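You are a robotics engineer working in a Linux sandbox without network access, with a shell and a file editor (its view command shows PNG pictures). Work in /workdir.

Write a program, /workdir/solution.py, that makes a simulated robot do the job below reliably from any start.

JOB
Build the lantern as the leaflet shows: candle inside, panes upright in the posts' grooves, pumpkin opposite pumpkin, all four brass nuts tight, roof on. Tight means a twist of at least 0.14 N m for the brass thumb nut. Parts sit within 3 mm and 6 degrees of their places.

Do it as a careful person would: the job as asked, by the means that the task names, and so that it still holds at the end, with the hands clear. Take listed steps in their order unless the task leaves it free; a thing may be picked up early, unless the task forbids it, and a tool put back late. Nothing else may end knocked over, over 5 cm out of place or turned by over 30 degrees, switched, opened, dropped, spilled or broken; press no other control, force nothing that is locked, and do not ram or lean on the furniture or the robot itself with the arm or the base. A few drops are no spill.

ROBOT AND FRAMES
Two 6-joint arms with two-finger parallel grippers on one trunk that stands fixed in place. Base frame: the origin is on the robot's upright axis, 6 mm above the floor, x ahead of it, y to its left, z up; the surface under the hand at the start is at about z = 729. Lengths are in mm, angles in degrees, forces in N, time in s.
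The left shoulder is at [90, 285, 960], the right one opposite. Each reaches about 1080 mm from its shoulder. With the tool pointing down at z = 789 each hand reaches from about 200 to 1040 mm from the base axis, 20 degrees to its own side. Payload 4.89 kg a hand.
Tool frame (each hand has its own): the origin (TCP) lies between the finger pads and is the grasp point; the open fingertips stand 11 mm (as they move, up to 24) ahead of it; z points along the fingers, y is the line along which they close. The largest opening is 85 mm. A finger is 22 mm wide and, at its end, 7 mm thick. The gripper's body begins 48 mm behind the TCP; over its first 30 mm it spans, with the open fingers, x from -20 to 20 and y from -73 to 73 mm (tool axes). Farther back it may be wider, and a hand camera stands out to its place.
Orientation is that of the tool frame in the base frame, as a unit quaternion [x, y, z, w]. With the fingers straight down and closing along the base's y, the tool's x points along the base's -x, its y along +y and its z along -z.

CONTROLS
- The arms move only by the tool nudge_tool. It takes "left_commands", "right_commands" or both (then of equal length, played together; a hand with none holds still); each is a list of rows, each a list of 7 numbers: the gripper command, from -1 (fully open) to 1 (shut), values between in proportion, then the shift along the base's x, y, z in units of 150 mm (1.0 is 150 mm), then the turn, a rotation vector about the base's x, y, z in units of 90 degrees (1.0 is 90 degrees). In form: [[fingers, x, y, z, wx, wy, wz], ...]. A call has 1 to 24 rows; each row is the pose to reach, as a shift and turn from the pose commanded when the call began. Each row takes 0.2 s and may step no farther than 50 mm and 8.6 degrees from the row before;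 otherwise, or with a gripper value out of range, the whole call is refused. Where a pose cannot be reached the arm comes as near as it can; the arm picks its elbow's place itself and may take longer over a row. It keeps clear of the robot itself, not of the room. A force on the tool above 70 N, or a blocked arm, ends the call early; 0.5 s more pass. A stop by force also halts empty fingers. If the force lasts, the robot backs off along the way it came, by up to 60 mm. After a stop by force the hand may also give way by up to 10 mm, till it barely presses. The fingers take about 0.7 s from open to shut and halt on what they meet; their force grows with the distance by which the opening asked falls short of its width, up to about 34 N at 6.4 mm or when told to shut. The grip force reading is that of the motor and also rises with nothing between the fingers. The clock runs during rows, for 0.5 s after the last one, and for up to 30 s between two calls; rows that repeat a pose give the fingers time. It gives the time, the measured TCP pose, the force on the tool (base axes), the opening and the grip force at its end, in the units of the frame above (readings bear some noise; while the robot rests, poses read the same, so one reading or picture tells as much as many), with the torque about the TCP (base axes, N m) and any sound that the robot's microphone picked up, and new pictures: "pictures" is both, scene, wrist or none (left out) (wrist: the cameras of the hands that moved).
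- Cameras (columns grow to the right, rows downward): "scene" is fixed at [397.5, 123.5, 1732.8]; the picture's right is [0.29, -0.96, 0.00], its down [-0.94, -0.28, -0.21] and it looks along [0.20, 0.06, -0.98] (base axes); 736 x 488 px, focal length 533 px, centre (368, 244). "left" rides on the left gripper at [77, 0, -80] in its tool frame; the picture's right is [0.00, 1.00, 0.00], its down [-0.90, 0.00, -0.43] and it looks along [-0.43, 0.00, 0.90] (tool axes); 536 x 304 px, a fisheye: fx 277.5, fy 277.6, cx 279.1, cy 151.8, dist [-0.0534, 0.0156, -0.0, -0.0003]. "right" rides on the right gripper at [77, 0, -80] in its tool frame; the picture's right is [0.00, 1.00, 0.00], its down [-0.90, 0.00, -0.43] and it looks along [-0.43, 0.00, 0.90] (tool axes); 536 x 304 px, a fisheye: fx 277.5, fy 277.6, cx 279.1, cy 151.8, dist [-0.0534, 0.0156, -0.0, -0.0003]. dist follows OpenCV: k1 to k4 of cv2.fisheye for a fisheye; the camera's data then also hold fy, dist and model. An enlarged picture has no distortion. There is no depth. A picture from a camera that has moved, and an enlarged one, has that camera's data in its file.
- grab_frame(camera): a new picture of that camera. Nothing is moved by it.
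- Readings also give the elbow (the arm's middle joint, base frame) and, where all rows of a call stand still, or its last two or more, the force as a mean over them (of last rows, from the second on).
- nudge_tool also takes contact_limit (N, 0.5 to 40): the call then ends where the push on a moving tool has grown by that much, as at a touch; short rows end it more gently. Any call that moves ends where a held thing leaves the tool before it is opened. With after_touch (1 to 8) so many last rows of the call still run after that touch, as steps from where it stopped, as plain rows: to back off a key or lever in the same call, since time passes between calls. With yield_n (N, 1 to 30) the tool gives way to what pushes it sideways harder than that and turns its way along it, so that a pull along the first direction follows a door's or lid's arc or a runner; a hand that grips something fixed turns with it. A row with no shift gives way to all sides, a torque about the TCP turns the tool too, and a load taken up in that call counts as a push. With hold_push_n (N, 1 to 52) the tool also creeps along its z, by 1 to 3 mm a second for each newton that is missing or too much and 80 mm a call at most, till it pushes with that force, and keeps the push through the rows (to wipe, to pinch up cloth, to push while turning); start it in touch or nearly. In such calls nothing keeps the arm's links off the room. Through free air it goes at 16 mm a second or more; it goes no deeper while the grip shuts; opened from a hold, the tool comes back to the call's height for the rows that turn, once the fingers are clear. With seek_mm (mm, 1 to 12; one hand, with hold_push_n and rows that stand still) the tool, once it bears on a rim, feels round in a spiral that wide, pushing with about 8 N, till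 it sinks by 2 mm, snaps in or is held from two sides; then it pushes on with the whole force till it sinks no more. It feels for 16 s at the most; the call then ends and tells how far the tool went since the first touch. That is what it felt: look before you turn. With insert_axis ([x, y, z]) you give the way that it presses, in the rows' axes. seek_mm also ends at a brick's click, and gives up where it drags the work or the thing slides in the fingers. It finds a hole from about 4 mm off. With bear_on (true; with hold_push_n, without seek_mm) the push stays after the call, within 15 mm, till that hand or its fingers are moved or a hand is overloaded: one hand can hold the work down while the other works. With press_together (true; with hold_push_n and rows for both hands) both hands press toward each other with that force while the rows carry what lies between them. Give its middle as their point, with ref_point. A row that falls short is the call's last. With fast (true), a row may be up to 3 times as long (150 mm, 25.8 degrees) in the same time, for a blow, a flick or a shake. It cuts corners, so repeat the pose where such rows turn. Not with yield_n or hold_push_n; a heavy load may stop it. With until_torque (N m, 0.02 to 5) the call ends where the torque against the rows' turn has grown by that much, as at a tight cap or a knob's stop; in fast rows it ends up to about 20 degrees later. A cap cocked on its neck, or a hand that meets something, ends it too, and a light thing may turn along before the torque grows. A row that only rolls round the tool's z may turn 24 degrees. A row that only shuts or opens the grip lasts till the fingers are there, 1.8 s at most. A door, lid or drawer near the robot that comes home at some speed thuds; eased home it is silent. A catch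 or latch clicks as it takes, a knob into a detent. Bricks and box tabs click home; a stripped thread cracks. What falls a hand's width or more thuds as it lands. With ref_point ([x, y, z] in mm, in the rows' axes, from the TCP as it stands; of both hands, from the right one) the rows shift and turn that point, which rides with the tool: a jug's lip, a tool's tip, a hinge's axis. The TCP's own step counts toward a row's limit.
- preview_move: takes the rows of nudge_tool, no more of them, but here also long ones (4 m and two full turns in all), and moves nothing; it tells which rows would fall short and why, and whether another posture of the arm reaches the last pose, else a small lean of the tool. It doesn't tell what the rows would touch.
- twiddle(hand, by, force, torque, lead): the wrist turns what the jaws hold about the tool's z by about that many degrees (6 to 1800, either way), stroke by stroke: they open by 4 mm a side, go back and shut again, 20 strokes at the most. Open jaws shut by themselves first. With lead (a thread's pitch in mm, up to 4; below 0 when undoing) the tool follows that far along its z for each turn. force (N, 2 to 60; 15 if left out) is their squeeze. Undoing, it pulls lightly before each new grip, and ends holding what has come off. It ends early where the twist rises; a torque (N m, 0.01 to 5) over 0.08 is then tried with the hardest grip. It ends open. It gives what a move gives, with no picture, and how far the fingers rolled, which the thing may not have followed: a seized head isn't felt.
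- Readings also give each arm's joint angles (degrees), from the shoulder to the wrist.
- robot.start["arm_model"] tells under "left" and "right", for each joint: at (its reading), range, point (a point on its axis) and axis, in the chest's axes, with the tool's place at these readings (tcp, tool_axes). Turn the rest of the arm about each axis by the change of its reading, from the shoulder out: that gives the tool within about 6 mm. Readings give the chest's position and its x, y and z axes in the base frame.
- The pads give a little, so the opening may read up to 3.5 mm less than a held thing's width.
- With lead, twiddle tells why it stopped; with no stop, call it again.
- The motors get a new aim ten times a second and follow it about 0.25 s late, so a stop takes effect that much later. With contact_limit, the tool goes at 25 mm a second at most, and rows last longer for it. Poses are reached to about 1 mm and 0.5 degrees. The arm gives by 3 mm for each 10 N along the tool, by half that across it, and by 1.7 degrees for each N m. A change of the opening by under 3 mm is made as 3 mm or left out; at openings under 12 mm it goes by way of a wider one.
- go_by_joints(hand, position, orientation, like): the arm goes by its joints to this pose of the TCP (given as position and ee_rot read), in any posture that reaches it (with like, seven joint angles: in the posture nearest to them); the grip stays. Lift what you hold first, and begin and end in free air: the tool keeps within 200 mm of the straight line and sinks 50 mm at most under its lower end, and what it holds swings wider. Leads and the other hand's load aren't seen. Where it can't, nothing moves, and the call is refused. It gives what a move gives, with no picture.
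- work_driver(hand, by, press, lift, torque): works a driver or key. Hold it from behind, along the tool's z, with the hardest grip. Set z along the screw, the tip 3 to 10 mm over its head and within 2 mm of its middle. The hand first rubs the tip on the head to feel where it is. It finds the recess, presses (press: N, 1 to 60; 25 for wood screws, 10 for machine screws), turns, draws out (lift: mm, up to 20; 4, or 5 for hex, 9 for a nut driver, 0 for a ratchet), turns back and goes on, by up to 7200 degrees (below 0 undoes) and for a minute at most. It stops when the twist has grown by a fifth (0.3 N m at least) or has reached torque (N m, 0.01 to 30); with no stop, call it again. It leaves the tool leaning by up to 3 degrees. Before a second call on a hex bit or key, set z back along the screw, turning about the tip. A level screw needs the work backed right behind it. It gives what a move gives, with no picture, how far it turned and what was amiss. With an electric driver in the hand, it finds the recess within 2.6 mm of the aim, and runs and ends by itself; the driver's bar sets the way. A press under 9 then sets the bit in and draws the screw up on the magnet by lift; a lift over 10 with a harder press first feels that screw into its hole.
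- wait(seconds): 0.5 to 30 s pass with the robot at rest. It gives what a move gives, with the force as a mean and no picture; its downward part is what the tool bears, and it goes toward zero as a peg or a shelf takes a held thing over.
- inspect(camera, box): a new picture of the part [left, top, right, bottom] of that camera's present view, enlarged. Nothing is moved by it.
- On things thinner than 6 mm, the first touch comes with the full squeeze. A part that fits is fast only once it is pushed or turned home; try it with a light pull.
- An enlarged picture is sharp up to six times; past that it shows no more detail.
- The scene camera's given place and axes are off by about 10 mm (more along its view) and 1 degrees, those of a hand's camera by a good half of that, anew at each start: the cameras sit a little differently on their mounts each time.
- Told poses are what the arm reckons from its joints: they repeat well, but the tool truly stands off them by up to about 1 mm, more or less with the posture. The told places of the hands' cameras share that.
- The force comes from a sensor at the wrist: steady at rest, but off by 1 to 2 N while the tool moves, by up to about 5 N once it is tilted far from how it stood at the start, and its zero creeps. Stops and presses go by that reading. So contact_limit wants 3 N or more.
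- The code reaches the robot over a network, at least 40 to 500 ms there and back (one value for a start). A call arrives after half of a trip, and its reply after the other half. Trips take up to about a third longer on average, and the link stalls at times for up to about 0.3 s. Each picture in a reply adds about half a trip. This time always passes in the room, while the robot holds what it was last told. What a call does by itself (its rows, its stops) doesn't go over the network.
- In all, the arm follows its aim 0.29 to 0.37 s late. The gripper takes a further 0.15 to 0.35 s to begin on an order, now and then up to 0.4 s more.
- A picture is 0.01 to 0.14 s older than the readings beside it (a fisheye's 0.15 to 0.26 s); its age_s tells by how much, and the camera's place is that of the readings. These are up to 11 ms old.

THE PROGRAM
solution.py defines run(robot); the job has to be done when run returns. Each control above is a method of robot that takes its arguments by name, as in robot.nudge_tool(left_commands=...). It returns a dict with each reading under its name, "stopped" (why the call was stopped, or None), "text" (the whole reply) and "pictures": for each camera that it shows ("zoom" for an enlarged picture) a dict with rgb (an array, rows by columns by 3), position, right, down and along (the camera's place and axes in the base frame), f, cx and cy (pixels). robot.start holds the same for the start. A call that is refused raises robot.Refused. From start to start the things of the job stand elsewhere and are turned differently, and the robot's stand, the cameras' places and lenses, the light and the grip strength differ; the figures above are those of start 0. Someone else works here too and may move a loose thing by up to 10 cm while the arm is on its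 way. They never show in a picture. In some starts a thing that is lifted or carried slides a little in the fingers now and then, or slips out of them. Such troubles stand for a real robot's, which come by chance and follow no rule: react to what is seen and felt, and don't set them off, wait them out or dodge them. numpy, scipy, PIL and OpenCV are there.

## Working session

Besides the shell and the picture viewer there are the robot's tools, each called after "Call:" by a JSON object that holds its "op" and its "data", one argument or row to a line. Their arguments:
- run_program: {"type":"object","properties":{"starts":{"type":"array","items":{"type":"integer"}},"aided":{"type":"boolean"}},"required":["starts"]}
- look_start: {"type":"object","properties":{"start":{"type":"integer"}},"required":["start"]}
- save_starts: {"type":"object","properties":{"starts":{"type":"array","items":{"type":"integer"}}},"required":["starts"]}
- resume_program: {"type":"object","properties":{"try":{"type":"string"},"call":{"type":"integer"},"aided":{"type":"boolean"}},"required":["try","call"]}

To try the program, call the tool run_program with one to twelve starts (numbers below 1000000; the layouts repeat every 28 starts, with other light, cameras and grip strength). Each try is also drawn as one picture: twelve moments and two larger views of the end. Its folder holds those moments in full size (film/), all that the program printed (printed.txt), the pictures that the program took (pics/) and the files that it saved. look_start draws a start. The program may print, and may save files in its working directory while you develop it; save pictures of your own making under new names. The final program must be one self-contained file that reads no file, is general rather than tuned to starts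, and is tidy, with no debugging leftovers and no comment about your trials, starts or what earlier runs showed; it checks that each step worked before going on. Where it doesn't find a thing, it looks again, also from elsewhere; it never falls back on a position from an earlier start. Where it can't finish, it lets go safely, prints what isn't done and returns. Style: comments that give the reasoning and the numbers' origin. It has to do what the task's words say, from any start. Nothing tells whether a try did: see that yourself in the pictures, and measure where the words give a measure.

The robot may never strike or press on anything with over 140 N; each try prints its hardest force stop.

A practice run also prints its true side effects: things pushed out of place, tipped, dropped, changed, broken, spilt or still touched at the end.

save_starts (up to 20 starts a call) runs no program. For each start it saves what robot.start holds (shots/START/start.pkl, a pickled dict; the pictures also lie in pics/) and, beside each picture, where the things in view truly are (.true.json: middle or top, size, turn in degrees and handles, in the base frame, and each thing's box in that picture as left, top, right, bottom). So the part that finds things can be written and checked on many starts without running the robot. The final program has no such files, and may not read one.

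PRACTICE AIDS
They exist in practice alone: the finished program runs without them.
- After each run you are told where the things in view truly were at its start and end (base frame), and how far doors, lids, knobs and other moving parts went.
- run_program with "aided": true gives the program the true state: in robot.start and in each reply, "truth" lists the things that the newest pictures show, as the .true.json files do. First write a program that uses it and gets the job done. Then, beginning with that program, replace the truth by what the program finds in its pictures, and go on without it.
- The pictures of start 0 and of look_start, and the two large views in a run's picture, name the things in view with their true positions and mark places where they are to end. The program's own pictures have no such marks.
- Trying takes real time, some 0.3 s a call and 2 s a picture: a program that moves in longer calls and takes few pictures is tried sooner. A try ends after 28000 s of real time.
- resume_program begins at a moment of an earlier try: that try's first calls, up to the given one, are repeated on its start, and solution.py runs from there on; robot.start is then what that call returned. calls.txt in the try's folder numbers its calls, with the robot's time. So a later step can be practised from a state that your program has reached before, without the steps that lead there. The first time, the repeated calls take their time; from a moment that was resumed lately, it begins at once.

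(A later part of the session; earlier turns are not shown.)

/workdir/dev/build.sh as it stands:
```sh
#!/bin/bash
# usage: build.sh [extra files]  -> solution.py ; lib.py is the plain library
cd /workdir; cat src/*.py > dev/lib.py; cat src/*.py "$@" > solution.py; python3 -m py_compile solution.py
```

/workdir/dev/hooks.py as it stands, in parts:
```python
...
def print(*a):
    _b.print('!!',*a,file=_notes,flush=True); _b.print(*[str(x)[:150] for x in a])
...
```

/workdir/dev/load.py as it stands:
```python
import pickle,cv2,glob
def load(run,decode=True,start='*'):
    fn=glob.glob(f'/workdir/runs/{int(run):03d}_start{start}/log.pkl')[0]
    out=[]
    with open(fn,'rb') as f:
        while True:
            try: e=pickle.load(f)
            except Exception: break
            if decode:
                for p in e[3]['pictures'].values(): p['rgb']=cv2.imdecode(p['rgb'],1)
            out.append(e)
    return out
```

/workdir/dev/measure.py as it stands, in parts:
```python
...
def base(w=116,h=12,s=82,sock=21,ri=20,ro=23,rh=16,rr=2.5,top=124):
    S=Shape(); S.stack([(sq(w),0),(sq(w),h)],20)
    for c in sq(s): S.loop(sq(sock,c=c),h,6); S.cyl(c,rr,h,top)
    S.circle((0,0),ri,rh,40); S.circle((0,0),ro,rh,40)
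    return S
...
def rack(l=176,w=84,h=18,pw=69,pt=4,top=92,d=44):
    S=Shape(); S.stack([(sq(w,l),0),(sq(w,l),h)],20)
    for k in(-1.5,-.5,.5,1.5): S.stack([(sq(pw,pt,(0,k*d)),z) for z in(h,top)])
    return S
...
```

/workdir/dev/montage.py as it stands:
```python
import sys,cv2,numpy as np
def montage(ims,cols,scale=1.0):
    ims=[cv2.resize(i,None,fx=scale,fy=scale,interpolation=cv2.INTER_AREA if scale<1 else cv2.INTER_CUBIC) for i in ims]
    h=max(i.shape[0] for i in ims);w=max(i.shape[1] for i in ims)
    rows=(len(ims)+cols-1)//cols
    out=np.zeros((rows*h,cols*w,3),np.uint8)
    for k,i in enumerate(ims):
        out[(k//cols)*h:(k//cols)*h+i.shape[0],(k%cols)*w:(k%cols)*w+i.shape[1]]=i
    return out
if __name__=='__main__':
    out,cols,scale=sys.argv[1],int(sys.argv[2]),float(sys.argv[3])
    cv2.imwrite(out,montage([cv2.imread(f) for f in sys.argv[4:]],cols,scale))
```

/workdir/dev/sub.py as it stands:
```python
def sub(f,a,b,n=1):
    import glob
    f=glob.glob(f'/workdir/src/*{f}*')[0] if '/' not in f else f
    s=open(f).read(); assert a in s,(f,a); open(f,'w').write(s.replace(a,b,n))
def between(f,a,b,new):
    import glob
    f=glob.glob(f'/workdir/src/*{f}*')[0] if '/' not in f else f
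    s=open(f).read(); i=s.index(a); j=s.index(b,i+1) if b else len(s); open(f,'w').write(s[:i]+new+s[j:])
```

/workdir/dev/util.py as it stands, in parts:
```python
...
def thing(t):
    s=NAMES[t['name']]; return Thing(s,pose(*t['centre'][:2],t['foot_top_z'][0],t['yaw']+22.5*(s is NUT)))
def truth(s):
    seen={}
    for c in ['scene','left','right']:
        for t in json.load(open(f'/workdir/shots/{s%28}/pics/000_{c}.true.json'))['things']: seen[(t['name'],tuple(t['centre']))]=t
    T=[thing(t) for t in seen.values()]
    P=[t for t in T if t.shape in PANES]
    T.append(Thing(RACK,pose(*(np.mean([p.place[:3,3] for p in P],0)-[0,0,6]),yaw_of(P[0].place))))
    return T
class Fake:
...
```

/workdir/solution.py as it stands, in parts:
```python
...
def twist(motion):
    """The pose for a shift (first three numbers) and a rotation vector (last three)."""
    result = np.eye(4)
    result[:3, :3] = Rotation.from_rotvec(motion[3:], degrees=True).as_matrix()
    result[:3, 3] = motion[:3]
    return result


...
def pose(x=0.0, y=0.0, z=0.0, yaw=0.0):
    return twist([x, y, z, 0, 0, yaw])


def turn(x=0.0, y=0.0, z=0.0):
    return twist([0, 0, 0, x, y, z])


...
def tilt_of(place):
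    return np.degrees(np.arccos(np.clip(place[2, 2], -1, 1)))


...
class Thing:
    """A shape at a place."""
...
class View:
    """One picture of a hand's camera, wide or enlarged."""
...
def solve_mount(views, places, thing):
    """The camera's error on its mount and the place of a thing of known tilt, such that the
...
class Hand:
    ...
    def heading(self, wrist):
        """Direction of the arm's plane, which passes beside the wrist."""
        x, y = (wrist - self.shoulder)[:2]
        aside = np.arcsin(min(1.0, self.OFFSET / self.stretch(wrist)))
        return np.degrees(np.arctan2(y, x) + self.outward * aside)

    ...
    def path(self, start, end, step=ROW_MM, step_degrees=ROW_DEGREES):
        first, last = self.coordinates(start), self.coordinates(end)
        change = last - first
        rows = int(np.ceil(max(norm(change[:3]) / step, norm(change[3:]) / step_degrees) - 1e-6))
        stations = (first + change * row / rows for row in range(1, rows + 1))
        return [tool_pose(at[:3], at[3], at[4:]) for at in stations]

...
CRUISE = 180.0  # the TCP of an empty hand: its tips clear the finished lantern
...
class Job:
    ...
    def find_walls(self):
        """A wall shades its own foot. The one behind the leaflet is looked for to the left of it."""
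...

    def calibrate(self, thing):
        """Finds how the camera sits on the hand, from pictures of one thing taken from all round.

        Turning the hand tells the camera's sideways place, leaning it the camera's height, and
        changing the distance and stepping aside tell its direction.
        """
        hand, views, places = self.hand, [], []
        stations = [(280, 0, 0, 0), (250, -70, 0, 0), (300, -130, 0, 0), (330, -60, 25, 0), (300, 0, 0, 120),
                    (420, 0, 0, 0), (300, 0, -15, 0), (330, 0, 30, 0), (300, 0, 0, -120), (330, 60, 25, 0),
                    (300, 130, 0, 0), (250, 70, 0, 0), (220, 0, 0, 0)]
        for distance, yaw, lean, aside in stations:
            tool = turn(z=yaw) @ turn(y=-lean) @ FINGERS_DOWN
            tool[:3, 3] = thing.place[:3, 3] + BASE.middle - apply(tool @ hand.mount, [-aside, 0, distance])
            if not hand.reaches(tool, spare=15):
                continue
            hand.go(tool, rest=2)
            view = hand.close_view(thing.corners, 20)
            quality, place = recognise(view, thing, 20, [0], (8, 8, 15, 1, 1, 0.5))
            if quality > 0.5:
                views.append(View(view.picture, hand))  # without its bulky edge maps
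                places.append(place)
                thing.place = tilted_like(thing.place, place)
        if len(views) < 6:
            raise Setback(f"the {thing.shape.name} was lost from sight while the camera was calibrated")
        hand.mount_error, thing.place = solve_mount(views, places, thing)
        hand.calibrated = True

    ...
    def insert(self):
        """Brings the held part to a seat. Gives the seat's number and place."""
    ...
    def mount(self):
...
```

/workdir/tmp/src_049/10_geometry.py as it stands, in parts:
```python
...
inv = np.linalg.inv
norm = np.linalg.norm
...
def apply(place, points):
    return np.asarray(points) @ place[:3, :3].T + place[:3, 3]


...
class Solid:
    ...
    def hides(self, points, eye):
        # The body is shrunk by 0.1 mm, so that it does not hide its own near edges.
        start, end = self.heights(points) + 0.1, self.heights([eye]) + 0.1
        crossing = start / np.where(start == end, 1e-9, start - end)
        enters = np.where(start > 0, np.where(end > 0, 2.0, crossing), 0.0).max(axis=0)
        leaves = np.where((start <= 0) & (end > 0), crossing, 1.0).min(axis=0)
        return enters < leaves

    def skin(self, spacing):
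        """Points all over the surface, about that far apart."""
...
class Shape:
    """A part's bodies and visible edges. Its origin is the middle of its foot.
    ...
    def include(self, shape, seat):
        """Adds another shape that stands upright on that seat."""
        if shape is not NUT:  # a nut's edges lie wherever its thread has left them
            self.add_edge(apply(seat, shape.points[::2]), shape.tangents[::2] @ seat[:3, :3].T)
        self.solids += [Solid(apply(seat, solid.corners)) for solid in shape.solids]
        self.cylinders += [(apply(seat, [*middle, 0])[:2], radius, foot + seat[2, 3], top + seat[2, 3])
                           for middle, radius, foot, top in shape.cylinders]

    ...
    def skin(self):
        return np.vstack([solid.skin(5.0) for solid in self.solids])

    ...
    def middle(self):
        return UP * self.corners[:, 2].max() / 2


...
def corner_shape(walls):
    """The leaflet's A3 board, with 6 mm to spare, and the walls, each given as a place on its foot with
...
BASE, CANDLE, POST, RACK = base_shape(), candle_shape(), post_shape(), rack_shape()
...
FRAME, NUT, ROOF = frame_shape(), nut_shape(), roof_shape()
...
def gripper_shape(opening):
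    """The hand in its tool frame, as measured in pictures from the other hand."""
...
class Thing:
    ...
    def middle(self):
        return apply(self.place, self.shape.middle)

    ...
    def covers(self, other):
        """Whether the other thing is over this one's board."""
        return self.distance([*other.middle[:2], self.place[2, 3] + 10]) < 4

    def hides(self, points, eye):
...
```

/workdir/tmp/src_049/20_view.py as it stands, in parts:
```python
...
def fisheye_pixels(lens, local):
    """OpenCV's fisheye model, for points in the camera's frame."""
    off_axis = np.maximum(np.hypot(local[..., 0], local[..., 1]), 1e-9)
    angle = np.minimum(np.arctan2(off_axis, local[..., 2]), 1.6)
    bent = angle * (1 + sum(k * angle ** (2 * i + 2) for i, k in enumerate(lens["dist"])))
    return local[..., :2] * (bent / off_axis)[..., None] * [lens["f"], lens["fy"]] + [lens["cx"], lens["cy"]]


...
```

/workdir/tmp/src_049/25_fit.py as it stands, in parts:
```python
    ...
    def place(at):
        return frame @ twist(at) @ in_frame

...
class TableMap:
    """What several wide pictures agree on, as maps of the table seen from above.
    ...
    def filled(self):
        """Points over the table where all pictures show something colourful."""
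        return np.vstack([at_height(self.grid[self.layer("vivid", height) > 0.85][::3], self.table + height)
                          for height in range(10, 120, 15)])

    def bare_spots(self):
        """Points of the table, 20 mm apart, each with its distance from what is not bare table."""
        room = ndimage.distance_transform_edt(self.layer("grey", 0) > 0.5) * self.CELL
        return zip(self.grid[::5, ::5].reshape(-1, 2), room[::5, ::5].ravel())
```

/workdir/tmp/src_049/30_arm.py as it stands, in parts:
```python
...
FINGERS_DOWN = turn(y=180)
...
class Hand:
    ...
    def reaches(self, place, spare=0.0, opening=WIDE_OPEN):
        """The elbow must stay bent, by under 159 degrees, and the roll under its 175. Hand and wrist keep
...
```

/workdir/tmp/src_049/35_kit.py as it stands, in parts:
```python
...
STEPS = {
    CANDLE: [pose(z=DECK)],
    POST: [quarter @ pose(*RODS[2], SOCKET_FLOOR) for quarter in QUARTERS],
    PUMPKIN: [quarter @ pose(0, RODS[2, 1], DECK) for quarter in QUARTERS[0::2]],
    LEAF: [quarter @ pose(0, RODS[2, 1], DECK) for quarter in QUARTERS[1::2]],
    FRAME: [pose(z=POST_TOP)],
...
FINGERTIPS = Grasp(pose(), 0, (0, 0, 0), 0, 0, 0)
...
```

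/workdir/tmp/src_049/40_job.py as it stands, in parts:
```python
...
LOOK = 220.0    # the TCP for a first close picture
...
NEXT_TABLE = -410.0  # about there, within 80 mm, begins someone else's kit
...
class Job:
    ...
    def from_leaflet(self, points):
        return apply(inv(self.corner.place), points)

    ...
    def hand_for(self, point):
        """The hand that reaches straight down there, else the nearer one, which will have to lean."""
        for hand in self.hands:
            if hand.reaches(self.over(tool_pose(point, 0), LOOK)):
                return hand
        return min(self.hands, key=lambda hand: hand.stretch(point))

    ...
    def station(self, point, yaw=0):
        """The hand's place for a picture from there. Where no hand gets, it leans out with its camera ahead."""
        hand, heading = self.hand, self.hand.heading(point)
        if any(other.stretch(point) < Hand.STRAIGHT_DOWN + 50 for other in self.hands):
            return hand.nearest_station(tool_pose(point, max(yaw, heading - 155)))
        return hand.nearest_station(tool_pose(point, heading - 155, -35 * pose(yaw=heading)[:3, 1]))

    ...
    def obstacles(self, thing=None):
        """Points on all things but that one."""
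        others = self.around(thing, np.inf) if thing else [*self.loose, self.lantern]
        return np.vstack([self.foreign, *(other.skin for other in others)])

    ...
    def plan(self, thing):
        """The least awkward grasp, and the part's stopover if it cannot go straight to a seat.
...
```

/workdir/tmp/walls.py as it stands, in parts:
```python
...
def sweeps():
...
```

```bash
cd /workdir && cat dev/case.py; cat dev/util.py | head -70; ls runs/*/states.pkl | sed 's/runs.//; s/.states.pkl//; s/_start/:/' | tr '\n' ' '; echo; ls runs/*/log.pkl | sed 's/runs.//; s/.log.pkl//; s/_start/:/' | tr '\n' ' '; cat tmp/walls2.py
```

```text
"""offline access to a job's state at a checkpoint"""
import sys; sys.path.insert(0,'/workdir/dev'); sys.path.insert(0,'/workdir/tmp')
from util import *
from lq import states
from show import SH
def job_at(run,start,call):
    S=states(run,start); st=S[max(k for k in S if k<=call)]
    s0=pickle.load(open(f'/workdir/runs/{run:03d}_start{start}/log.pkl','rb'))[3]
    for p in s0['pictures'].values(): p['rgb']=cv2.imdecode(p['rgb'],1)
    job=Job(Fake(s0)); job.note=lambda *a:None
    job.table=st['table']; job.corner.place=st['corner']; job.loose=[Thing(SH[n],p) for n,p in st['loose']]; job.built=[(SH[n],p) for n,p in st['built']]
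    job.lantern=Thing(Shape('lantern',period=90),st['lantern'])
    job.built=[(BASE,pose())]+[b for b in job.built if b[0] is not BASE]
    for part in job.built: job.lantern.shape.include(*part)
    job.open_seats={SH[n]:v for n,v in st['seats'].items()}; job.hand=getattr(job,st['hand'])
    for side,d in st['hands'].items(): getattr(job,side).__dict__.update(d)
    V=st['views'] if isinstance(st['views'],list) else S[st['views']]['views']
    V=[View(dict(p,rgb=cv2.imdecode(p['rgb'],1)),getattr(job,side)) for p,side in V]
    for v in V: v.opening=85; v.load=None
    job.chart=TableMap(V,job.table); job.rack=next((t for t in job.loose if t.shape is RACK),None)
    return job
def views_of(job,run,start,calls):
    out={}; calls=set(calls); w={'left':85,'right':85}
    with open(f'/workdir/runs/{run:03d}_start{start}/log.pkl','rb') as f:
        while f.peek(1) and len(out)<len(calls):
            n,name,kw,r,_=pickle.load(f)
            if 'left_width' in r: w={s:r[s+'_width'] for s in w}
            if n in calls:
                p=list(r['pictures'].values())[0]; v=View(dict(p,rgb=cv2.imdecode(p['rgb'],1)),getattr(job,kw['camera'])); v.opening=round(w[kw['camera']]); v.load=None; v.n=n
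                t=r.get('truth') or []; v.truth=t['things'] if isinstance(t,dict) else t; out[n]=v
    return [out[n] for n in sorted(out)]
import sys,json,pickle,glob; sys.path.insert(0,'/workdir/dev')
from load import load
from montage import montage
import lib
from lib import *
np.set_printoptions(precision=2,suppress=True,linewidth=190)
NAMES={'lantern base':BASE,'grooved post':POST,'pumpkin pane':PUMPKIN,'leaf pane':LEAF,'battery candle':CANDLE,'lantern frame':FRAME,'lantern roof':ROOF,'brass thumb nut':NUT}
def thing(t):
    s=NAMES[t['name']]; return Thing(s,pose(*t['centre'][:2],t['foot_top_z'][0],t['yaw']+22.5*(s is NUT)))
def truth(s):
    seen={}
    for c in ['scene','left','right']:
        for t in json.load(open(f'/workdir/shots/{s%28}/pics/000_{c}.true.json'))['things']: seen[(t['name'],tuple(t['centre']))]=t
    T=[thing(t) for t in seen.values()]
    P=[t for t in T if t.shape in PANES]
    T.append(Thing(RACK,pose(*(np.mean([p.place[:3,3] for p in P],0)-[0,0,6]),yaw_of(P[0].place))))
    return T
class Fake:
    def __init__(s,start): s.start=start
def logviews(run,start,tags=None):
    L=load(run,True,start); r=Fake(L[0][3]); H={h:Hand(r,h,np.eye(4),None) for h in('left','right')}; out=[]
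    for n,name,kw,rep,tag in L[1:]:
        if 'left_position' in rep:
            for h in H.values(): h.reading=rep
        if name in('inspect','grab_frame') and kw['camera']!='scene':
            v=H[kw['camera']].view(list(rep['pictures'].values())[0]); v.n=n; v.tag=tag
            if tags is None or tag in tags: out.append(v)
    return out
def startviews(s):
    st=pickle.load(open(f'/workdir/shots/{s}/start.pkl','rb'))
    return [View(st['pictures'][h],Hand(Fake(st),h,np.eye(4),None)) for h in('left','right')]
def draw(v,things,im=None,col=(255,0,0),blockers=()):
    im=v.picture['rgb'][...,::-1].copy() if im is None else im
    eye=v.camera[:3,3]
    for t in things:
        P=apply(t.place,t.shape.edges(apply(inv(t.place),eye))[0]); ok=~t.hides(P,eye)&~v.gripper.hides(P,eye)
        for b in blockers: ok&=~b.hides(P,eye)
        for u in v.pixels(P[ok]):
            if abs(u).max()<2000: cv2.circle(im,tuple(int(round(a*16)) for a in u),13,col,-1,cv2.LINE_AA,4)
    return im
014:12 015:0 015:13 016:1 016:2 016:3 016:4 020:10 020:11 020:12 020:14 020:15 020:16 020:17 020:5 020:6 020:7 020:8 020:9 022:18 022:19 022:20 022:21 022:22 022:23 022:24 022:25 023:29 024:57 024:58 024:59 024:60 024:63 024:64 024:65 024:66 024:67 027:78 027:79 027:81 027:82 027:83 027:84 027:85 027:86 027:87 027:88 027:89 033:80 034:90 034:91 036:91 037:108 038:95 038:97 040:100 040:101 040:102 040:103 040:104 040:105 040:106 040:107 040:109 040:136 040:98 040:99 041:110 041:111 041:112 041:113 041:114 041:115 041:116 041:117 041:118 041:119 041:121 044:506 044:513 044:517 044:519 048:532 
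005:22 006:2 006:22 008:0 008:1 008:12 008:3 008:5 008:6 009:0 010:0 011:0 012:0 013:0 014:12 016:2 017:3 018:3 019:4 020:7 021:6 022:18 022:19 022:20 022:21 022:22 022:23 022:24 022:25 027:80 035:90 036:91 037:108 039:105 039:118 041:120 048:532 import sys; sys.path.insert(0,'/workdir/tmp')
from walls import *
out={}
for s,st,V in sweeps():
    j=Job.__new__(Job); j.walls=[turn(z=90)@pose(490),pose(185)]; j.corner=Thing(None,st['corner']); j.chart=TableMap(V,st['table']); L=[]
    j.note=lambda *a:L.append(a[1:]); j.find_walls()
    W=[j.corner.place@w for w in j.walls]; d=[-apply(inv(w),[600,300,0])[0] for w in W]
    out.setdefault(s%28,[]).append(f'{L[0][0]:.2f} {d[0]:.0f} {yaw_of(W[0]):.1f}/{L[1][0]:.2f} {L[1][1]:.0f} {d[1]:.0f}')
for k,v in out.items(): print(k,' | '.join(v[:3]))
```

```bash
cd /workdir && cat tmp/walls.py | head -30; cat tmp/lq.py | head -20; sed -n 1,173p src/20_view.py
```

```text
import sys,pickle,glob,os; sys.path.insert(0,'/workdir/dev')
from lib import *
def sweeps():
    if os.path.exists('tmp/wall_index.pkl'): idx=pickle.load(open('tmp/wall_index.pkl','rb'))
    else:
        idx={}
        for f in sorted(glob.glob('runs/0[34]*/states.pkl'),reverse=True):
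            s=int(f.split('start')[1].split('/')[0])
            try: n,st=pickle.load(open(f,'rb'))
            except Exception: continue
            if 'corner' in st and isinstance(st['views'],list) and 'facing' in st['hands']['left']: idx.setdefault(s,f)
        pickle.dump(idx,open('tmp/wall_index.pkl','wb'))
    for s in sorted(idx,key=lambda s:(s%28,s)):
        n,st=pickle.load(open(idx[s],'rb')); V=[]
        for p,side in st['views']:
            h=Hand.__new__(Hand); h.__dict__.update(st['hands'][side]); h.load=None
            v=View(dict(p,rgb=cv2.imdecode(p['rgb'],1)),h); v.opening=85; V.append(v)
        yield s,st,V
if __name__=='__main__':
    tiles=[];seen=set()
    for s,st,V in sweeps():
        if s%28 in seen: continue
        seen.add(s%28); ch=TableMap(V,st['table'])
        g=np.moveaxis(np.mgrid[260:-620:-2.5,760:360:-2.5,0:1],0,-1)[:,:,0]; P=apply(st['corner'],g); P[...,2]=st['table']
        im=np.dstack([ch.agreement([v.picture['rgb'][...,c].astype(np.float32) for v in V],P) for c in (2,1,0)]).clip(0,255).astype(np.uint8).copy()
        im[::8,88]=(0,0,255); cv2.putText(im,f'{s%28}',(120,20),0,.6,(255,0,0),2); tiles.append(im)
    print(sorted(set(range(28))-seen)); tiles+=[tiles[0]*0]*(-len(tiles)%10)
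    cv2.imwrite('tmp/m1.png',np.vstack([np.hstack(tiles[i:i+10]) for i in range(0,len(tiles),10)]))
import sys; sys.path.insert(0,'/workdir/dev')
from util import *
from show import fits,SH
def states(run,start):
    S={}
    with open(f'/workdir/runs/{run:03d}_start{start}/states.pkl','rb') as f:
        while f.peek(1): n,s=pickle.load(f); S[n]=s
    return S
if __name__=='__main__':
  ims=[]
  for start,n in ((17,673),(10,683),(6,954)):
    S=states(20,start); st=S[max(k for k in S if k<n)]; sh=Shape('lantern')
    for p in((BASE,pose()),*[(SH[a],b) for a,b in st['built']]): sh.include(*p)
    v={v.n:v for v in logviews(20,start)}[n]; F=fits(20,start); f=[f for f in F if f[0]==n][0]; g=[f for f in F if f[0]==n-1][0]; v.hand.mount_error=f[5]
    t=Thing(sh,f[3]); P,T=v.visible_edges(t,[Thing(SH[g[1]],g[3])]); px,nm=v.outline(t.place,P,T); o,tr=v.nearest_edges(px,nm,3); met=(tr>.1)*np.exp(-(o/1.5)**2)
    im=v.picture['rgb'][...,::-1].copy()
    for u,m in zip(px,met): cv2.circle(im,tuple(int(a) for a in u.round()),1,(0,255,0) if m>.5 else (0,0,255),-1)
    ims.append(im)
  cv2.imwrite('tmp/m1.png',montage(ims,3,1))
# ---------------------------------------------------------------- pictures

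# Ranges of hue, saturation and brightness, with the grey table taken as white.
COLOURS = {
    "walnut": ((8, 30), (0.15, 0.62), (0.2, 1.0)),
    "pine": ((29, 43), (0.22, 0.68), (0.35, 2.0)),
    "orange": ((10, 30), (0.6, 1.0), (0.3, 2.0)),
    "green": ((62, 102), (0.22, 0.9), (0.15, 1.1)),
    "brass": ((38, 54), (0.5, 1.0), (0.35, 2.0)),
    "cream": ((28, 65), (0.065, 0.28), (0.7, 2.0)),
    "amber": ((25, 52), (0.3, 1.0), (0.3, 2.0)),
    "vivid": ((8, 110), (0.24, 1.0), (0.15, 2.0)),
    "grey": ((0, 360), (0.0, 0.12), (0.55, 1.3)),
    "black": ((0, 360), (0.0, 0.22), (0.05, 0.58)),
}
EDGE_DIRECTIONS = 12


def fisheye_pixels(lens, local):
    """OpenCV's fisheye model, for points in the camera's frame."""
    off_axis = np.maximum(np.hypot(local[..., 0], local[..., 1]), 1e-9)
    angle = np.minimum(np.arctan2(off_axis, local[..., 2]), 1.6)
    bent = angle * (1 + sum(k * angle ** (2 * i + 2) for i, k in enumerate(lens["dist"])))
    return local[..., :2] * (bent / off_axis)[..., None] * [lens["f"], lens["fy"]] + [lens["cx"], lens["cy"]]


def sample(image, pixels):
    pixels = np.asarray(pixels, np.float32)
    return cv2.remap(image, pixels[..., 0], pixels[..., 1], cv2.INTER_LINEAR, borderMode=cv2.BORDER_REPLICATE)


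class View:
    """One picture of a hand's camera, wide or enlarged."""

    def __init__(self, picture, hand):
        self.picture, self.hand = picture, hand
        self.told = hand.told_camera(picture)
        self.opening, self.load, self.grip = round(hand.width), hand.load, hand.grip

    @property
    def camera(self):
        return self.told @ self.hand.mount_error

    @property
    def tool(self):
        return self.told @ inv(self.hand.mount)

    @property
    def gripper(self):
        return Thing(gripper_shape(self.opening), self.tool)

    @property
    def held(self):
        return [Thing(self.load, self.tool @ self.grip)] if self.load else []

    def pixels(self, points, camera=None):
        local = apply(inv(self.camera if camera is None else camera), points)
        if "dist" in self.picture:
            return fisheye_pixels(self.picture, local)
        centre = [self.picture["cx"], self.picture["cy"]]
        return local[..., :2] / np.maximum(local[..., 2:], 1.0) * self.picture["f"] + centre

    def inside(self, pixels, margin=4):
        rows, columns = self.picture["rgb"].shape[:2]
        return np.all((pixels >= margin) & (pixels < [columns - margin, rows - margin]), axis=-1)

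    def scale(self, point):
        """Pixels per mm at that point."""
        return self.picture["f"] / norm(point - self.camera[:3, 3])

    def hsv(self):
        """Colours relative to the table's grey, which takes out the camera's cast and gain."""
        rgb = self.picture["rgb"].astype(np.float32)
        some = rgb[::4, ::4].reshape(-1, 3)
        red, green, blue = some.T
        grey = ((some.min(axis=1) > 90) & (np.ptp(some, axis=1) < 0.27 * some.max(axis=1))
                & (2 * green - red - blue < 0.12 * green))  # not the green table next door
        white = np.median(some[grey], axis=0) if grey.any() else some.mean(axis=0)
        shaded = (some.max(axis=1) < 250) & (abs(blue - green * white[2] / white[1]) < 0.03 * green) & (green > 90)
        if white[0] > 250 and shaded.any():  # the red is clipped, but shadows still tell its share
            white[0] = max(white[0], white[1] * np.median(red[shaded] / green[shaded]))
        return cv2.cvtColor(cv2.GaussianBlur(rgb / white, (0, 0), 0.8), cv2.COLOR_RGB2HSV)

    def surroundings(self):
        """The usual brightness round each pixel, over about 20 degrees of the view."""
        levels = (100 * self.hsv[..., 2]).clip(0, 255).astype(np.uint8)
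        return cv2.medianBlur(levels, min(int(self.picture["f"] / 6), 127) * 2 + 1) / np.float32(100)

    def coloured(self, colour):
        if colour == "print":
            return (self.hsv[..., 2] < 0.86 * self.surroundings).astype(np.float32)
        low, high = np.transpose(COLOURS[colour])
        burnt = self.picture["rgb"][..., :1] > 250  # with the red clipped, the hue reads yellower
        mask = np.all((self.hsv >= low) & (self.hsv <= high + burnt * [12, 0, 0]), axis=2)
        if colour == "cream":  # in bright light it loses its hue, but outshines the table round it
            mask |= (self.hsv[..., 1] < 0.2) & (self.hsv[..., 2] > 1.1 * np.maximum(self.surroundings, 1.0))
        return mask.astype(np.float32)

    def covered_by(self, things):
        """1 within the outlines of these things, else 0."""
        mask = np.zeros(self.picture["rgb"].shape[:2], np.float32)
        for thing in things:
            ahead = 7 if thing.shape.name == "hand" else None  # the rest of the hand is behind the camera
            for solid in thing.shape.solids[:ahead]:
                outline = self.pixels(apply(thing.place, solid.corners)).clip(-2000, 2000)
                cv2.fillConvexPoly(mask, cv2.convexHull(outline.astype(np.int32)), 1.0)
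        return mask

    def unblocked(self):
        """1 where the picture shows the room, 0 on the fingers, their load and the black border."""
        mask = (1 - self.covered_by([self.gripper, *self.held])) * (self.picture["rgb"].max(axis=2) > 6)
        return cv2.erode(mask, np.ones((15, 15)))

    def lab(self):
        lab = cv2.cvtColor(self.picture["rgb"].astype(np.float32) / 255, cv2.COLOR_RGB2Lab)
        return cv2.GaussianBlur(lab, (0, 0), 0.9)

    def grain(self):
        """The slope that noise alone gives; most of any picture is plain surface."""
        return max(0.12, float(np.median(norm(self.lab[::3, 2:] - self.lab[::3, :-2], axis=2))) / 2)

    def edge_maps(self):
        """For each direction, from 0 to 255, how clearly an edge runs across it."""
        down, right = np.gradient(self.lab, axis=(0, 1))
        xx, xy, yy = (cv2.blur((a * b).sum(axis=2), (3, 3))
                      for a, b in ((right, right), (right, down), (down, down)))
        slope = np.sqrt(np.maximum(xx + yy, 1e-9))
        clear = np.maximum(slope - 2 * self.grain, 0)
        clear /= clear + 1.5
        maps = []
        for angle in np.arange(EDGE_DIRECTIONS) * 2 * np.pi / EDGE_DIRECTIONS:
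            agreement = ((xx - yy) * np.cos(angle) + 2 * xy * np.sin(angle)) / slope ** 2
            maps.append((255 * clear * np.maximum(agreement, 0) ** 3).round().astype(np.uint8))
        return maps

    def visible_edges(self, thing, blockers=()):
        """The thing's edge points and tangents (in its own frame) that this picture shows."""
        eye = self.camera[:3, 3]
        points, tangents = thing.shape.edges(apply(inv(thing.place), eye))
        placed = apply(thing.place, points)
        shown = self.inside(self.pixels(placed))
        for blocker in (thing, self.gripper, *blockers):
            shown &= ~blocker.hides(placed, eye)
        return points[shown], tangents[shown]

    def outline(self, place, points, tangents):
        """Pixels of edge points, and the edges' normals there."""
        pixels = self.pixels(apply(place, points))
        along = self.pixels(apply(place, points + 0.1 * tangents)) - pixels
        return pixels, along[:, ::-1] * [-1, 1] / (norm(along, axis=1, keepdims=True) + 1e-9)

    def nearest_edges(self, pixels, normals, reach):
        """Offsets along the normals to the likeliest edge within reach, and trust from 0 to 1."""
        offsets = np.arange(-reach - 2, reach + 3)
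        across = pixels[:, None] + offsets[:, None] * normals[:, None]
        along = (normals[:, ::-1] * [-1, 1])[:, None]
        profile = sum(sample(self.lab, across + shift * along) for shift in (-2, 0, 2)) / 3
        slope = norm(profile[:, 2:] - profile[:, :-2], axis=2) / 2
        before, at, after = slope[:, :-2], slope[:, 1:-1], slope[:, 2:]
        peaks = at * ((at >= before) & (at > after))
        peak = (np.sqrt(peaks) * np.exp(-0.7 * (offsets[2:-2] / reach) ** 2)).argmax(axis=1)
        index = np.arange(len(pixels)), peak
        bend = np.minimum(before[index] - 2 * at[index] + after[index], -1e-6)
        found = peak - reach + np.clip(0.5 * (before[index] - after[index]) / bend, -0.5, 0.5)
        return found, np.clip((peaks[index] - 2 * self.grain) / 1.5, 0, 1)
```

```bash
cd /workdir && dev/build.sh >/dev/null && cp tmp/solution_049.py solution.py && cat > tmp/layouts.py <<'EOF'
"""cache of each layout's corner, walls and foreign points, for offline planning"""
import sys; sys.path.insert(0,'/workdir/tmp')
from walls import *
out={}
for s,st,V in sweeps():
    if s%28 in out or s in(80,108,136): continue
    j=Job.__new__(Job); j.walls=[turn(z=90)@pose(490),pose(185)]; j.corner=Thing(None,st['corner']); j.chart=TableMap(V,st['table'])
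    j.note=lambda *a:None; j.find_walls()
    out[s%28]=dict(corner=st['corner'],walls=j.walls,table=st['table'],start=s,filled=j.chart.filled(),bare=list(j.chart.bare_spots()))
pickle.dump(out,open('tmp/layouts.pkl','wb')); print(sorted(out))
EOF
time python3 tmp/layouts.py; grep -n "class TableMap" -A75 src/25_fit.py
```

```text
[0, 1, 2, 3, 4, 5, 6, 7, 9, 11, 13, 14, 15, 16, 17, 18, 19, 20, 21, 22, 23, 25, 26, 27]
209:class TableMap:
210-    """What several wide pictures agree on, as maps of the table seen from above.
211-    A picture has no say on what one of the screens hides from it."""
212-
213-    CELL = 4.0
214-
215-    def __init__(self, views, table, screens=()):
216-        self.views, self.table, self.screens, self.layers = views, table, screens, {}
217-        eyes = np.array([view.camera[:2, 3] for view in views])
218-        self.corner = eyes.min(axis=0) - [200, 450]  # as far as the fisheye sees well
219-        size = ((eyes.max(axis=0) + 450 - self.corner) / self.CELL).astype(int)
220-        self.grid = self.corner + self.CELL * np.moveaxis(np.indices(size), 0, -1)
221-
222-    def agreement(self, images, points, screens=()):
223-        """The weighted mean of one image per view, at a table of points."""
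224-        votes, total = 0.0, 0.02
225-        for view, image in zip(self.views, images):
226-            pixels = view.pixels(points)
227-            nearness = (300 / norm(points - view.camera[:3, 3], axis=2)).clip(0, 1) ** 3
228-            weight = nearness * view.inside(pixels) * sample(view.unblocked * (1 - view.covered_by(screens)), pixels)
229-            votes, total = votes + weight * sample(image, pixels), total + weight
230-        return (votes / total).astype(np.float32)
231-
232-    def layer(self, colour, height):
233-        if (colour, height) not in self.layers:
234-            points = np.dstack([self.grid, np.full(self.grid.shape[:2], self.table + height)])
235-            images = [view.coloured(colour) for view in self.views]
236-            self.layers[colour, height] = self.agreement(images, points, self.screens)
237-        return self.layers[colour, height]
238-
239-    def surplus(self, colour, site, known):
240-        """Where, in the space over a site, there is most of a colour that the known things
241-        don't account for: (share, point)."""
242-        alike = [thing for thing in known if thing.shape.colour == colour]
243-        images = [view.coloured(colour) * cv2.erode(1 - view.covered_by(alike), np.ones((5, 5))) for view in self.views]
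244-        points = apply(site.place, np.moveaxis(np.mgrid[-80:81:4, -80:81:4, 20:150:4], 0, -1))
245-        shares = self.agreement(images, points.reshape(len(points), -1, 3)).reshape(points.shape[:3])
246-        shares = ndimage.gaussian_filter(shares, 1.2)
247-        return shares.max(), points.reshape(-1, 3)[shares.argmax()]
248-
249-    def match(self, thing, colour, height):
250-        """For each cell, how well that colour fills the thing's section at that height, and only that."""
251-        half = int(norm(thing.corners[:, :2], axis=1).max() / self.CELL) + 6
252-        cells = self.CELL * (np.moveaxis(np.indices((2 * half + 1,) * 2), 0, -1) - half)
253-        within = thing.distance(np.dstack([cells, np.full(cells.shape[:2], height)])) < 0.5
254-        outside = ndimage.distance_transform_edt(~within) * self.CELL
255-        around = (outside > 7) & (outside < 18)
256-        return cv2.filter2D(self.layer(colour, height), -1, within / within.sum() - around / around.sum())
257-
258-    def candidates(self, shape, rest, sections, yaws):
259-        """Where the shape, resting that way, explains the (colour, height) sections: (score, place)."""
260-        scores = [np.mean([self.match(Thing(shape, pose(yaw=yaw) @ rest), *section) for section in sections], axis=0)
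261-                  for yaw in yaws]
262-        top, which = np.max(scores, axis=0), np.argmax(scores, axis=0)
263-        peaks = np.argwhere((top == ndimage.maximum_filter(top, 13)) & (top > 0.15))
264-        return [(float(top[i, j]), pose(*self.grid[i, j], self.table, yaws[which[i, j]]) @ rest) for i, j in peaks]
265-
266-    def shade(self, lines):
267-        """By what share each of these rows of points is darker than what lies round it."""
268-        images = [1 - view.hsv[..., 2] / np.maximum(view.surroundings, 0.1) for view in self.views]
269-        return np.median(self.agreement(images, np.array(lines)), axis=1)
270-
271-    def filled(self):
272-        """Points over the table where all pictures show something colourful."""
273-        return np.vstack([at_height(self.grid[self.layer("vivid", height) > 0.85][::3], self.table + height)
274-                          for height in range(10, 120, 15)])
275-
276-    def bare_spots(self):
277-        """Points of the table, 20 mm apart, each with its distance from what is not bare table."""
278-        room = ndimage.distance_transform_edt(self.layer("grey", 0) > 0.5) * self.CELL
279-        return zip(self.grid[::5, ::5].reshape(-1, 2), room[::5, ::5].ravel())
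280-
281-
real	0m40.784s
user	0m40.587s
sys	0m0.604s
```

```bash
cd /workdir && cat > tmp/mc2.py <<'EOF'
"""parts moved by up to 100 mm: are they seen, can the right hand calibrate, is there a grasp?"""
import sys,time; sys.path.insert(0,'/workdir/dev')
from util import *
LAY=pickle.load(open('/workdir/tmp/layouts.pkl','rb'))
class Chart:
    def __init__(s,bare): s.bare=bare
    def bare_spots(s): return s.bare
def job_for(l,shape,k=0):
    d=LAY[l]; job=Job(Fake(pickle.load(open(f'/workdir/shots/{l}/start.pkl','rb')))); job.note=lambda *a:None
    T=truth(l); base=[t for t in T if t.shape is BASE][0]; job.table=base.place[2,3]
    job.corner.place=d['corner'].copy(); job.corner.place[2,3]=job.table; job.walls=d['walls']; job.corner.shape=corner_shape(job.walls)
    job.lantern.place=base.place; job.rack=T[-1]; job.loose=[T[-1]]; later=False
    for s in STEPS:
        later|=s is shape
        if later: job.loose+=[t for t in T if t.shape is s]
        else: job.built+=[(s,seat) for seat in STEPS[s]]; job.open_seats[s]=[]
    job.lantern.shape=Shape('lantern',period=90)
    for p in job.built: job.lantern.shape.include(*p)
    P=d['filled']+[0,0,job.table-d['table']]
    own=[norm((P-t.middle)[:,:2],axis=1)<t.radius+15 for t in T]
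    job.foreign=P[~np.any(own,axis=0)&(abs(job.from_leaflet(P)[:,1]-NEXT_TABLE+50)<120)]
    job.chart=Chart(d['bare']); job.hand=job.builder
    return job
def sight(job,hand,place,thing):
    cam=place@hand.mount; eye=cam[:3,3]; P=thing.skin[::max(1,len(thing.skin)//40)]
    px=fisheye_pixels(hand.lens,apply(inv(cam),P)); ok=np.all((px>4)&(px<(532,300)),axis=1)
    for b in (Thing(gripper_shape(85),place),job.lantern): ok&=~b.hides(P,eye)
    return ok.mean()
def cases(rng,n,layouts=LAY):
    for l in layouts:
        for shape in (CANDLE,POST,FRAME,NUT,ROOF):
            job=job_for(l,shape)
            for t in [t for t in job.loose if t.shape is shape]:
                O=job.obstacles(t); home=t.place
                for _ in range(n):
                    a=rng.uniform(0,2*np.pi); t.place=pose(*rng.uniform(60,100)*np.array([np.cos(a),np.sin(a)]))@home
                    if t.distance(O).min()>12 and job.corner.distance(t.corners).min()>4 and not job.lantern.covers(t) and not job.rack.covers(t): yield l,job,t
                t.place=home
def old_stations(hand,thing):
    n=0
    for distance,yaw,lean,aside in [(280, 0, 0, 0), (250, -70, 0, 0), (300, -130, 0, 0), (330, -60, 25, 0), (300, 0, 0, 120),(420, 0, 0, 0), (300, 0, -15, 0), (330, 0, 30, 0), (300, 0, 0, -120), (330, 60, 25, 0),(300, 130, 0, 0), (250, 70, 0, 0), (220, 0, 0, 0)]:
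        tool = turn(z=yaw) @ turn(y=-lean) @ FINGERS_DOWN
        tool[:3, 3] = thing.place[:3, 3] + BASE.middle - apply(tool @ hand.mount, [-aside, 0, distance])
        n+=hand.reaches(tool,spare=15)
    return n
if __name__=='__main__':
    rng=np.random.default_rng(int(sys.argv[1])); N=0; bad=[]; right=0
    for l,job,t in cases(rng,int(sys.argv[2]),list(LAY)[int(sys.argv[1])%2::2]):
        N+=1; h=job.hand=job.hand_for(t.middle); why=[]
        if h is not job.builder:
            right+=1; n=old_stations(h,t)
            if n<8: why.append(f'stations {n}')
        v=sight(job,h,job.station(np.array([*(t.middle[:2]-[40,0]),job.table+LOOK])),t)
        if v<.7: why.append(f'sight {v:.2f}')
        g,so=job.plan(t)
        if g is FINGERTIPS: why.append('no grasp')
        if why: print(l,t.shape.name,h.side,t.middle[:2].round(),job.from_leaflet(t.middle)[:2].round(),f'gap {t.distance(job.obstacles(t)).min():.0f} corner {job.corner.distance(t.corners).min():.0f}',*why,flush=True)
    print(N,'cases',right,'right')
EOF
(time python3 tmp/mc2.py 0 3 > tmp/o1.txt 2>&1) 2>&1 | grep real & python3 tmp/mc2.py 1 3 > tmp/o2.txt 2>&1; wait; cat tmp/o1.txt tmp/o2.txt
```

```text
real	0m52.119s
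0 nut left [611. 153.] [-194.  -61.] gap 15 corner 143 sight 0.37
6 frame right [ 357. -327.] [-415. -405.] gap 43 corner 282 stations 7
13 candle right [ 905. -136.] [ 108. -288.] gap 142 corner 53 stations 6
19 candle right [868. -76.] [  45. -273.] gap 110 corner 38 stations 7
23 nut right [870.  -6.] [  72. -287.] gap 87 corner 61 stations 3
23 nut right [ 906. -127.] [ 108. -408.] gap 141 corner 108 stations 5
276 cases 26 right
27 nut left [621.  61.] [-135.  -81.] gap 12 corner 97 sight 0.00
286 cases 17 right
```

```bash
cd /workdir && PYTHONPATH=dev python3 - <<'EOF'
from sub import sub,between
sub('40_','''    def calibrate(self, thing):
''','''    def viewpoint(self, point, distance, yaw, lean, aside):
        """The hand's place for such a view of a point, swung toward the shoulder if that brings it in reach."""
        hand, tool = self.hand, turn(z=yaw) @ turn(y=-lean) @ FINGERS_DOWN
        tool[:3, 3] = -apply(tool @ hand.mount, [-aside, 0, distance])
        for swing in (0, 12, 24, 36):
            place = twist([*point, *-swing * pose(yaw=hand.heading(point))[:3, 1]]) @ tool
            if (place[2, 3] > self.table + CRUISE - 10 and hand.reaches(place, spare=15)
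                    and all(hand.reaches(between) for between in hand.path(hand.aim, place))):
                return place
        return None

    def calibrate(self, thing):
''')
sub('40_','''        for distance, yaw, lean, aside in stations:
            tool = turn(z=yaw) @ turn(y=-lean) @ FINGERS_DOWN
            tool[:3, 3] = thing.place[:3, 3] + BASE.middle - apply(tool @ hand.mount, [-aside, 0, distance])
            if not hand.reaches(tool, spare=15):
                continue
''','''        for station in stations:
            tool = self.viewpoint(thing.place[:3, 3] + BASE.middle, *station)
            if tool is None:
                continue
''')
sub('40_','''f"the {thing.shape.name} was lost from sight while the camera was calibrated"''','''f"the {thing.shape.name} was seen from too few sides to calibrate the camera"''')
EOF
dev/build.sh; cp tmp/solution_049.py solution.py
cat > tmp/cal.py <<'EOF'
import sys; sys.path.insert(0,'/workdir/tmp')
from mc2 import *
ST=[(280, 0, 0, 0), (250, -70, 0, 0), (300, -130, 0, 0), (330, -60, 25, 0), (300, 0, 0, 120),(420, 0, 0, 0), (300, 0, -15, 0), (330, 0, 30, 0), (300, 0, 0, -120), (330, 60, 25, 0),(300, 130, 0, 0), (250, 70, 0, 0), (220, 0, 0, 0)]
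def new(job,t):
    h=job.hand; h.aim=job.station(np.array([*(t.middle[:2]-[40,0]),job.table+LOOK])); out=[]
    for s in ST:
        p=job.viewpoint(t.place[:3,3]+BASE.middle,*s)
        if p is not None: h.aim=p; out.append(p)
    return out
def old(job,t):
    out=[]
    for distance,yaw,lean,aside in ST:
        tool = turn(z=yaw) @ turn(y=-lean) @ FINGERS_DOWN
        tool[:3, 3] = t.place[:3, 3] + BASE.middle - apply(tool @ job.hand.mount, [-aside, 0, distance])
        if job.hand.reaches(tool,spare=15): out.append(tool)
    return out
def accuracy(job,t,tools,n=12):
    """error at a point 35 mm ahead of the TCP, with arm errors of 0.5 mm and 0.15 deg"""
    if len(tools)<3: return np.nan
    h=job.hand; rng=np.random.default_rng(0); E=[]
    for _ in range(n):
        err=twist(rng.normal(size=6)*[4,4,4,.4,.4,.4]); V=[];P=[]
        for tool in tools:
            true=tool@twist(rng.normal(size=6)*[.4,.4,.4,.1,.1,.1])@h.mount@err
            v=View.__new__(View); v.hand=h; v.picture=h.lens; v.told=tool@h.mount; V.append(v); P.append(v.told@inv(true)@t.place)
        e,_=solve_mount(V,P,t); q=apply(inv(h.mount@err),[0,0,35]); E.append(apply(h.mount@e,q)-[0,0,35])
    return np.sqrt((np.array(E)**2).mean(0))
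if __name__=='__main__':
    for l in LAY:
        job=job_for(l,CANDLE); a,b=old(job,job.lantern),new(job,job.lantern)
        same=sum(any(np.allclose(p,q) for q in a) for p in b)
        print(l,len(a),len(b),same,accuracy(job,job.lantern,a) if same<len(b) or same<len(a) else '',accuracy(job,job.lantern,b) if same<len(b) or same<len(a) else '', round(max(180-tilt_of(p) for p in b)))
    job=job_for(23,ROOF); job.hand=job.hands[1]
    for x,y in itertools.product((-400,40,90,140),(-270,-340,-410)):
        t=Thing(ROOF,job.corner.place@pose(x,y)); a,b=old(job,t),new(job,t)
        print(t.middle[:2].round(),len(a),len(b),accuracy(job,t,a),accuracy(job,t,b),round(max([0]+[180-tilt_of(p) for p in b])))
EOF
python3 tmp/cal.py
```

```text
0 12 12 12   25
1 13 13 13   30
2 12 12 12   25
3 13 13 13   30
4 13 13 13   30
5 13 13 13   30
6 10 10 10   25
7 13 13 13   30
9 13 13 13   30
11 12 12 12   25
13 13 13 13   30
14 12 12 12   25
15 12 12 12   25
16 12 12 12   25
17 12 12 12   25
18 12 12 12   25
19 13 13 13   30
20 13 13 13   30
21 13 13 13   30
22 12 12 12   25
23 13 13 13   30
25 13 13 13   30
26 13 13 13   30
27 12 12 12   25
[398.  10.] 9 9 [0.72 0.43 2.27] [0.72 0.43 2.27] 15
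[398. -60.] 10 10 [0.91 0.66 4.2 ] [0.91 0.66 4.2 ] 15
[ 398. -130.] 10 10 [0.91 0.66 4.2 ] [0.91 0.66 4.2 ] 15
[838.  10.] 7 13 [1.33 1.   2.54] [0.58 0.74 0.87] 30
[838. -60.] 8 13 [1.08 0.65 3.54] [0.57 0.72 0.89] 30
[ 838. -130.] 11 13 [0.9  0.88 1.02] [0.59 0.71 0.93] 30
[888.  10.] 3 13 [1.29 1.03 3.37] [0.59 0.72 1.01] 37
[888. -60.] 3 13 [1.29 1.03 3.37] [0.6  0.71 1.01] 30
[ 888. -130.] 8 13 [1.06 0.83 3.59] [0.58 0.71 0.85] 30
[938.  10.] 2 12 nan [0.86 0.86 1.3 ] 38
[938. -60.] 2 13 nan [0.57 0.7  1.03] 30
[ 938. -130.] 3 13 [1.29 1.03 3.37] [0.6  0.71 1.02] 31
```

```bash
cd /workdir && cat > tmp/cal2.py <<'EOF'
import sys; sys.path.insert(0,'/workdir/tmp')
from cal import *
job=job_for(6,ROOF); job.hand=job.hands[1]
for x,y in itertools.product((260,320,380,450,600),(-200,-320,-450)):
    t=Thing(ROOF,pose(x,y,job.table)); h=job.hand_for(t.middle)
    if h is job.builder: continue
    b=new(job,t)
    print(t.middle[:2].round(),len(b),accuracy(job,t,b),round(max([0]+[180-tilt_of(p) for p in b])))
EOF
python3 tmp/cal2.py; sed -i 's/for swing in (0, 12, 24, 36):/for swing in (0, 12, 24, 36, -24, -36):/' src/40_job.py; dev/build.sh; cp tmp/solution_049.py solution.py; echo; python3 tmp/cal2.py; python3 tmp/cal.py | head -24 | awk 'NF>6'
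```

```text
[ 260. -200.] 1 nan 0
[ 260. -320.] 0 nan 0
[ 260. -450.] 0 nan 0
[ 320. -320.] 3 [0.8  3.23 3.61] 15
[ 320. -450.] 4 [2.05 1.23 3.76] 15
[ 380. -320.] 9 [1.37 0.72 2.14] 15
[ 380. -450.] 8 [1.19 0.86 3.71] 15
[ 450. -450.] 12 [1.08 0.63 0.98] 25
[ 600. -320.] 12 [1.08 0.63 0.98] 25
[ 600. -450.] 12 [1.08 0.63 0.98] 25

[ 260. -200.] 12 [1.07 0.64 0.91] 39
[ 260. -320.] 12 [1.06 0.62 0.96] 39
[ 260. -450.] 10 [1.26 0.68 1.29] 36
[ 320. -320.] 12 [1.05 0.64 1.33] 27
[ 320. -450.] 11 [0.77 0.9  0.96] 36
[ 380. -320.] 13 [0.53 0.7  1.32] 26
[ 380. -450.] 13 [0.53 0.71 1.06] 34
[ 450. -450.] 13 [0.55 0.69 0.92] 25
[ 600. -320.] 13 [0.55 0.69 0.93] 25
[ 600. -450.] 13 [0.55 0.69 0.93] 25
0 12 13 12 [0.43 0.27 0.77] [0.19 0.39 0.8 ] 25
2 12 13 12 [0.43 0.28 0.79] [0.19 0.39 0.87] 25
11 12 13 12 [0.42 0.26 0.72] [0.19 0.37 0.76] 25
14 12 13 12 [0.42 0.27 0.74] [0.19 0.38 0.8 ] 25
15 12 13 12 [0.42 0.26 0.73] [0.19 0.37 0.78] 25
16 12 13 12 [0.42 0.27 0.75] [0.18 0.37 0.82] 25
17 12 13 12 [0.42 0.26 0.73] [0.19 0.37 0.78] 25
18 12 13 12 [0.42 0.27 0.76] [0.19 0.38 0.84] 25
22 12 13 12 [0.43 0.28 0.79] [0.19 0.4  0.86] 25
27 12 13 12 [0.43 0.28 0.79] [0.19 0.4  0.85] 25
```

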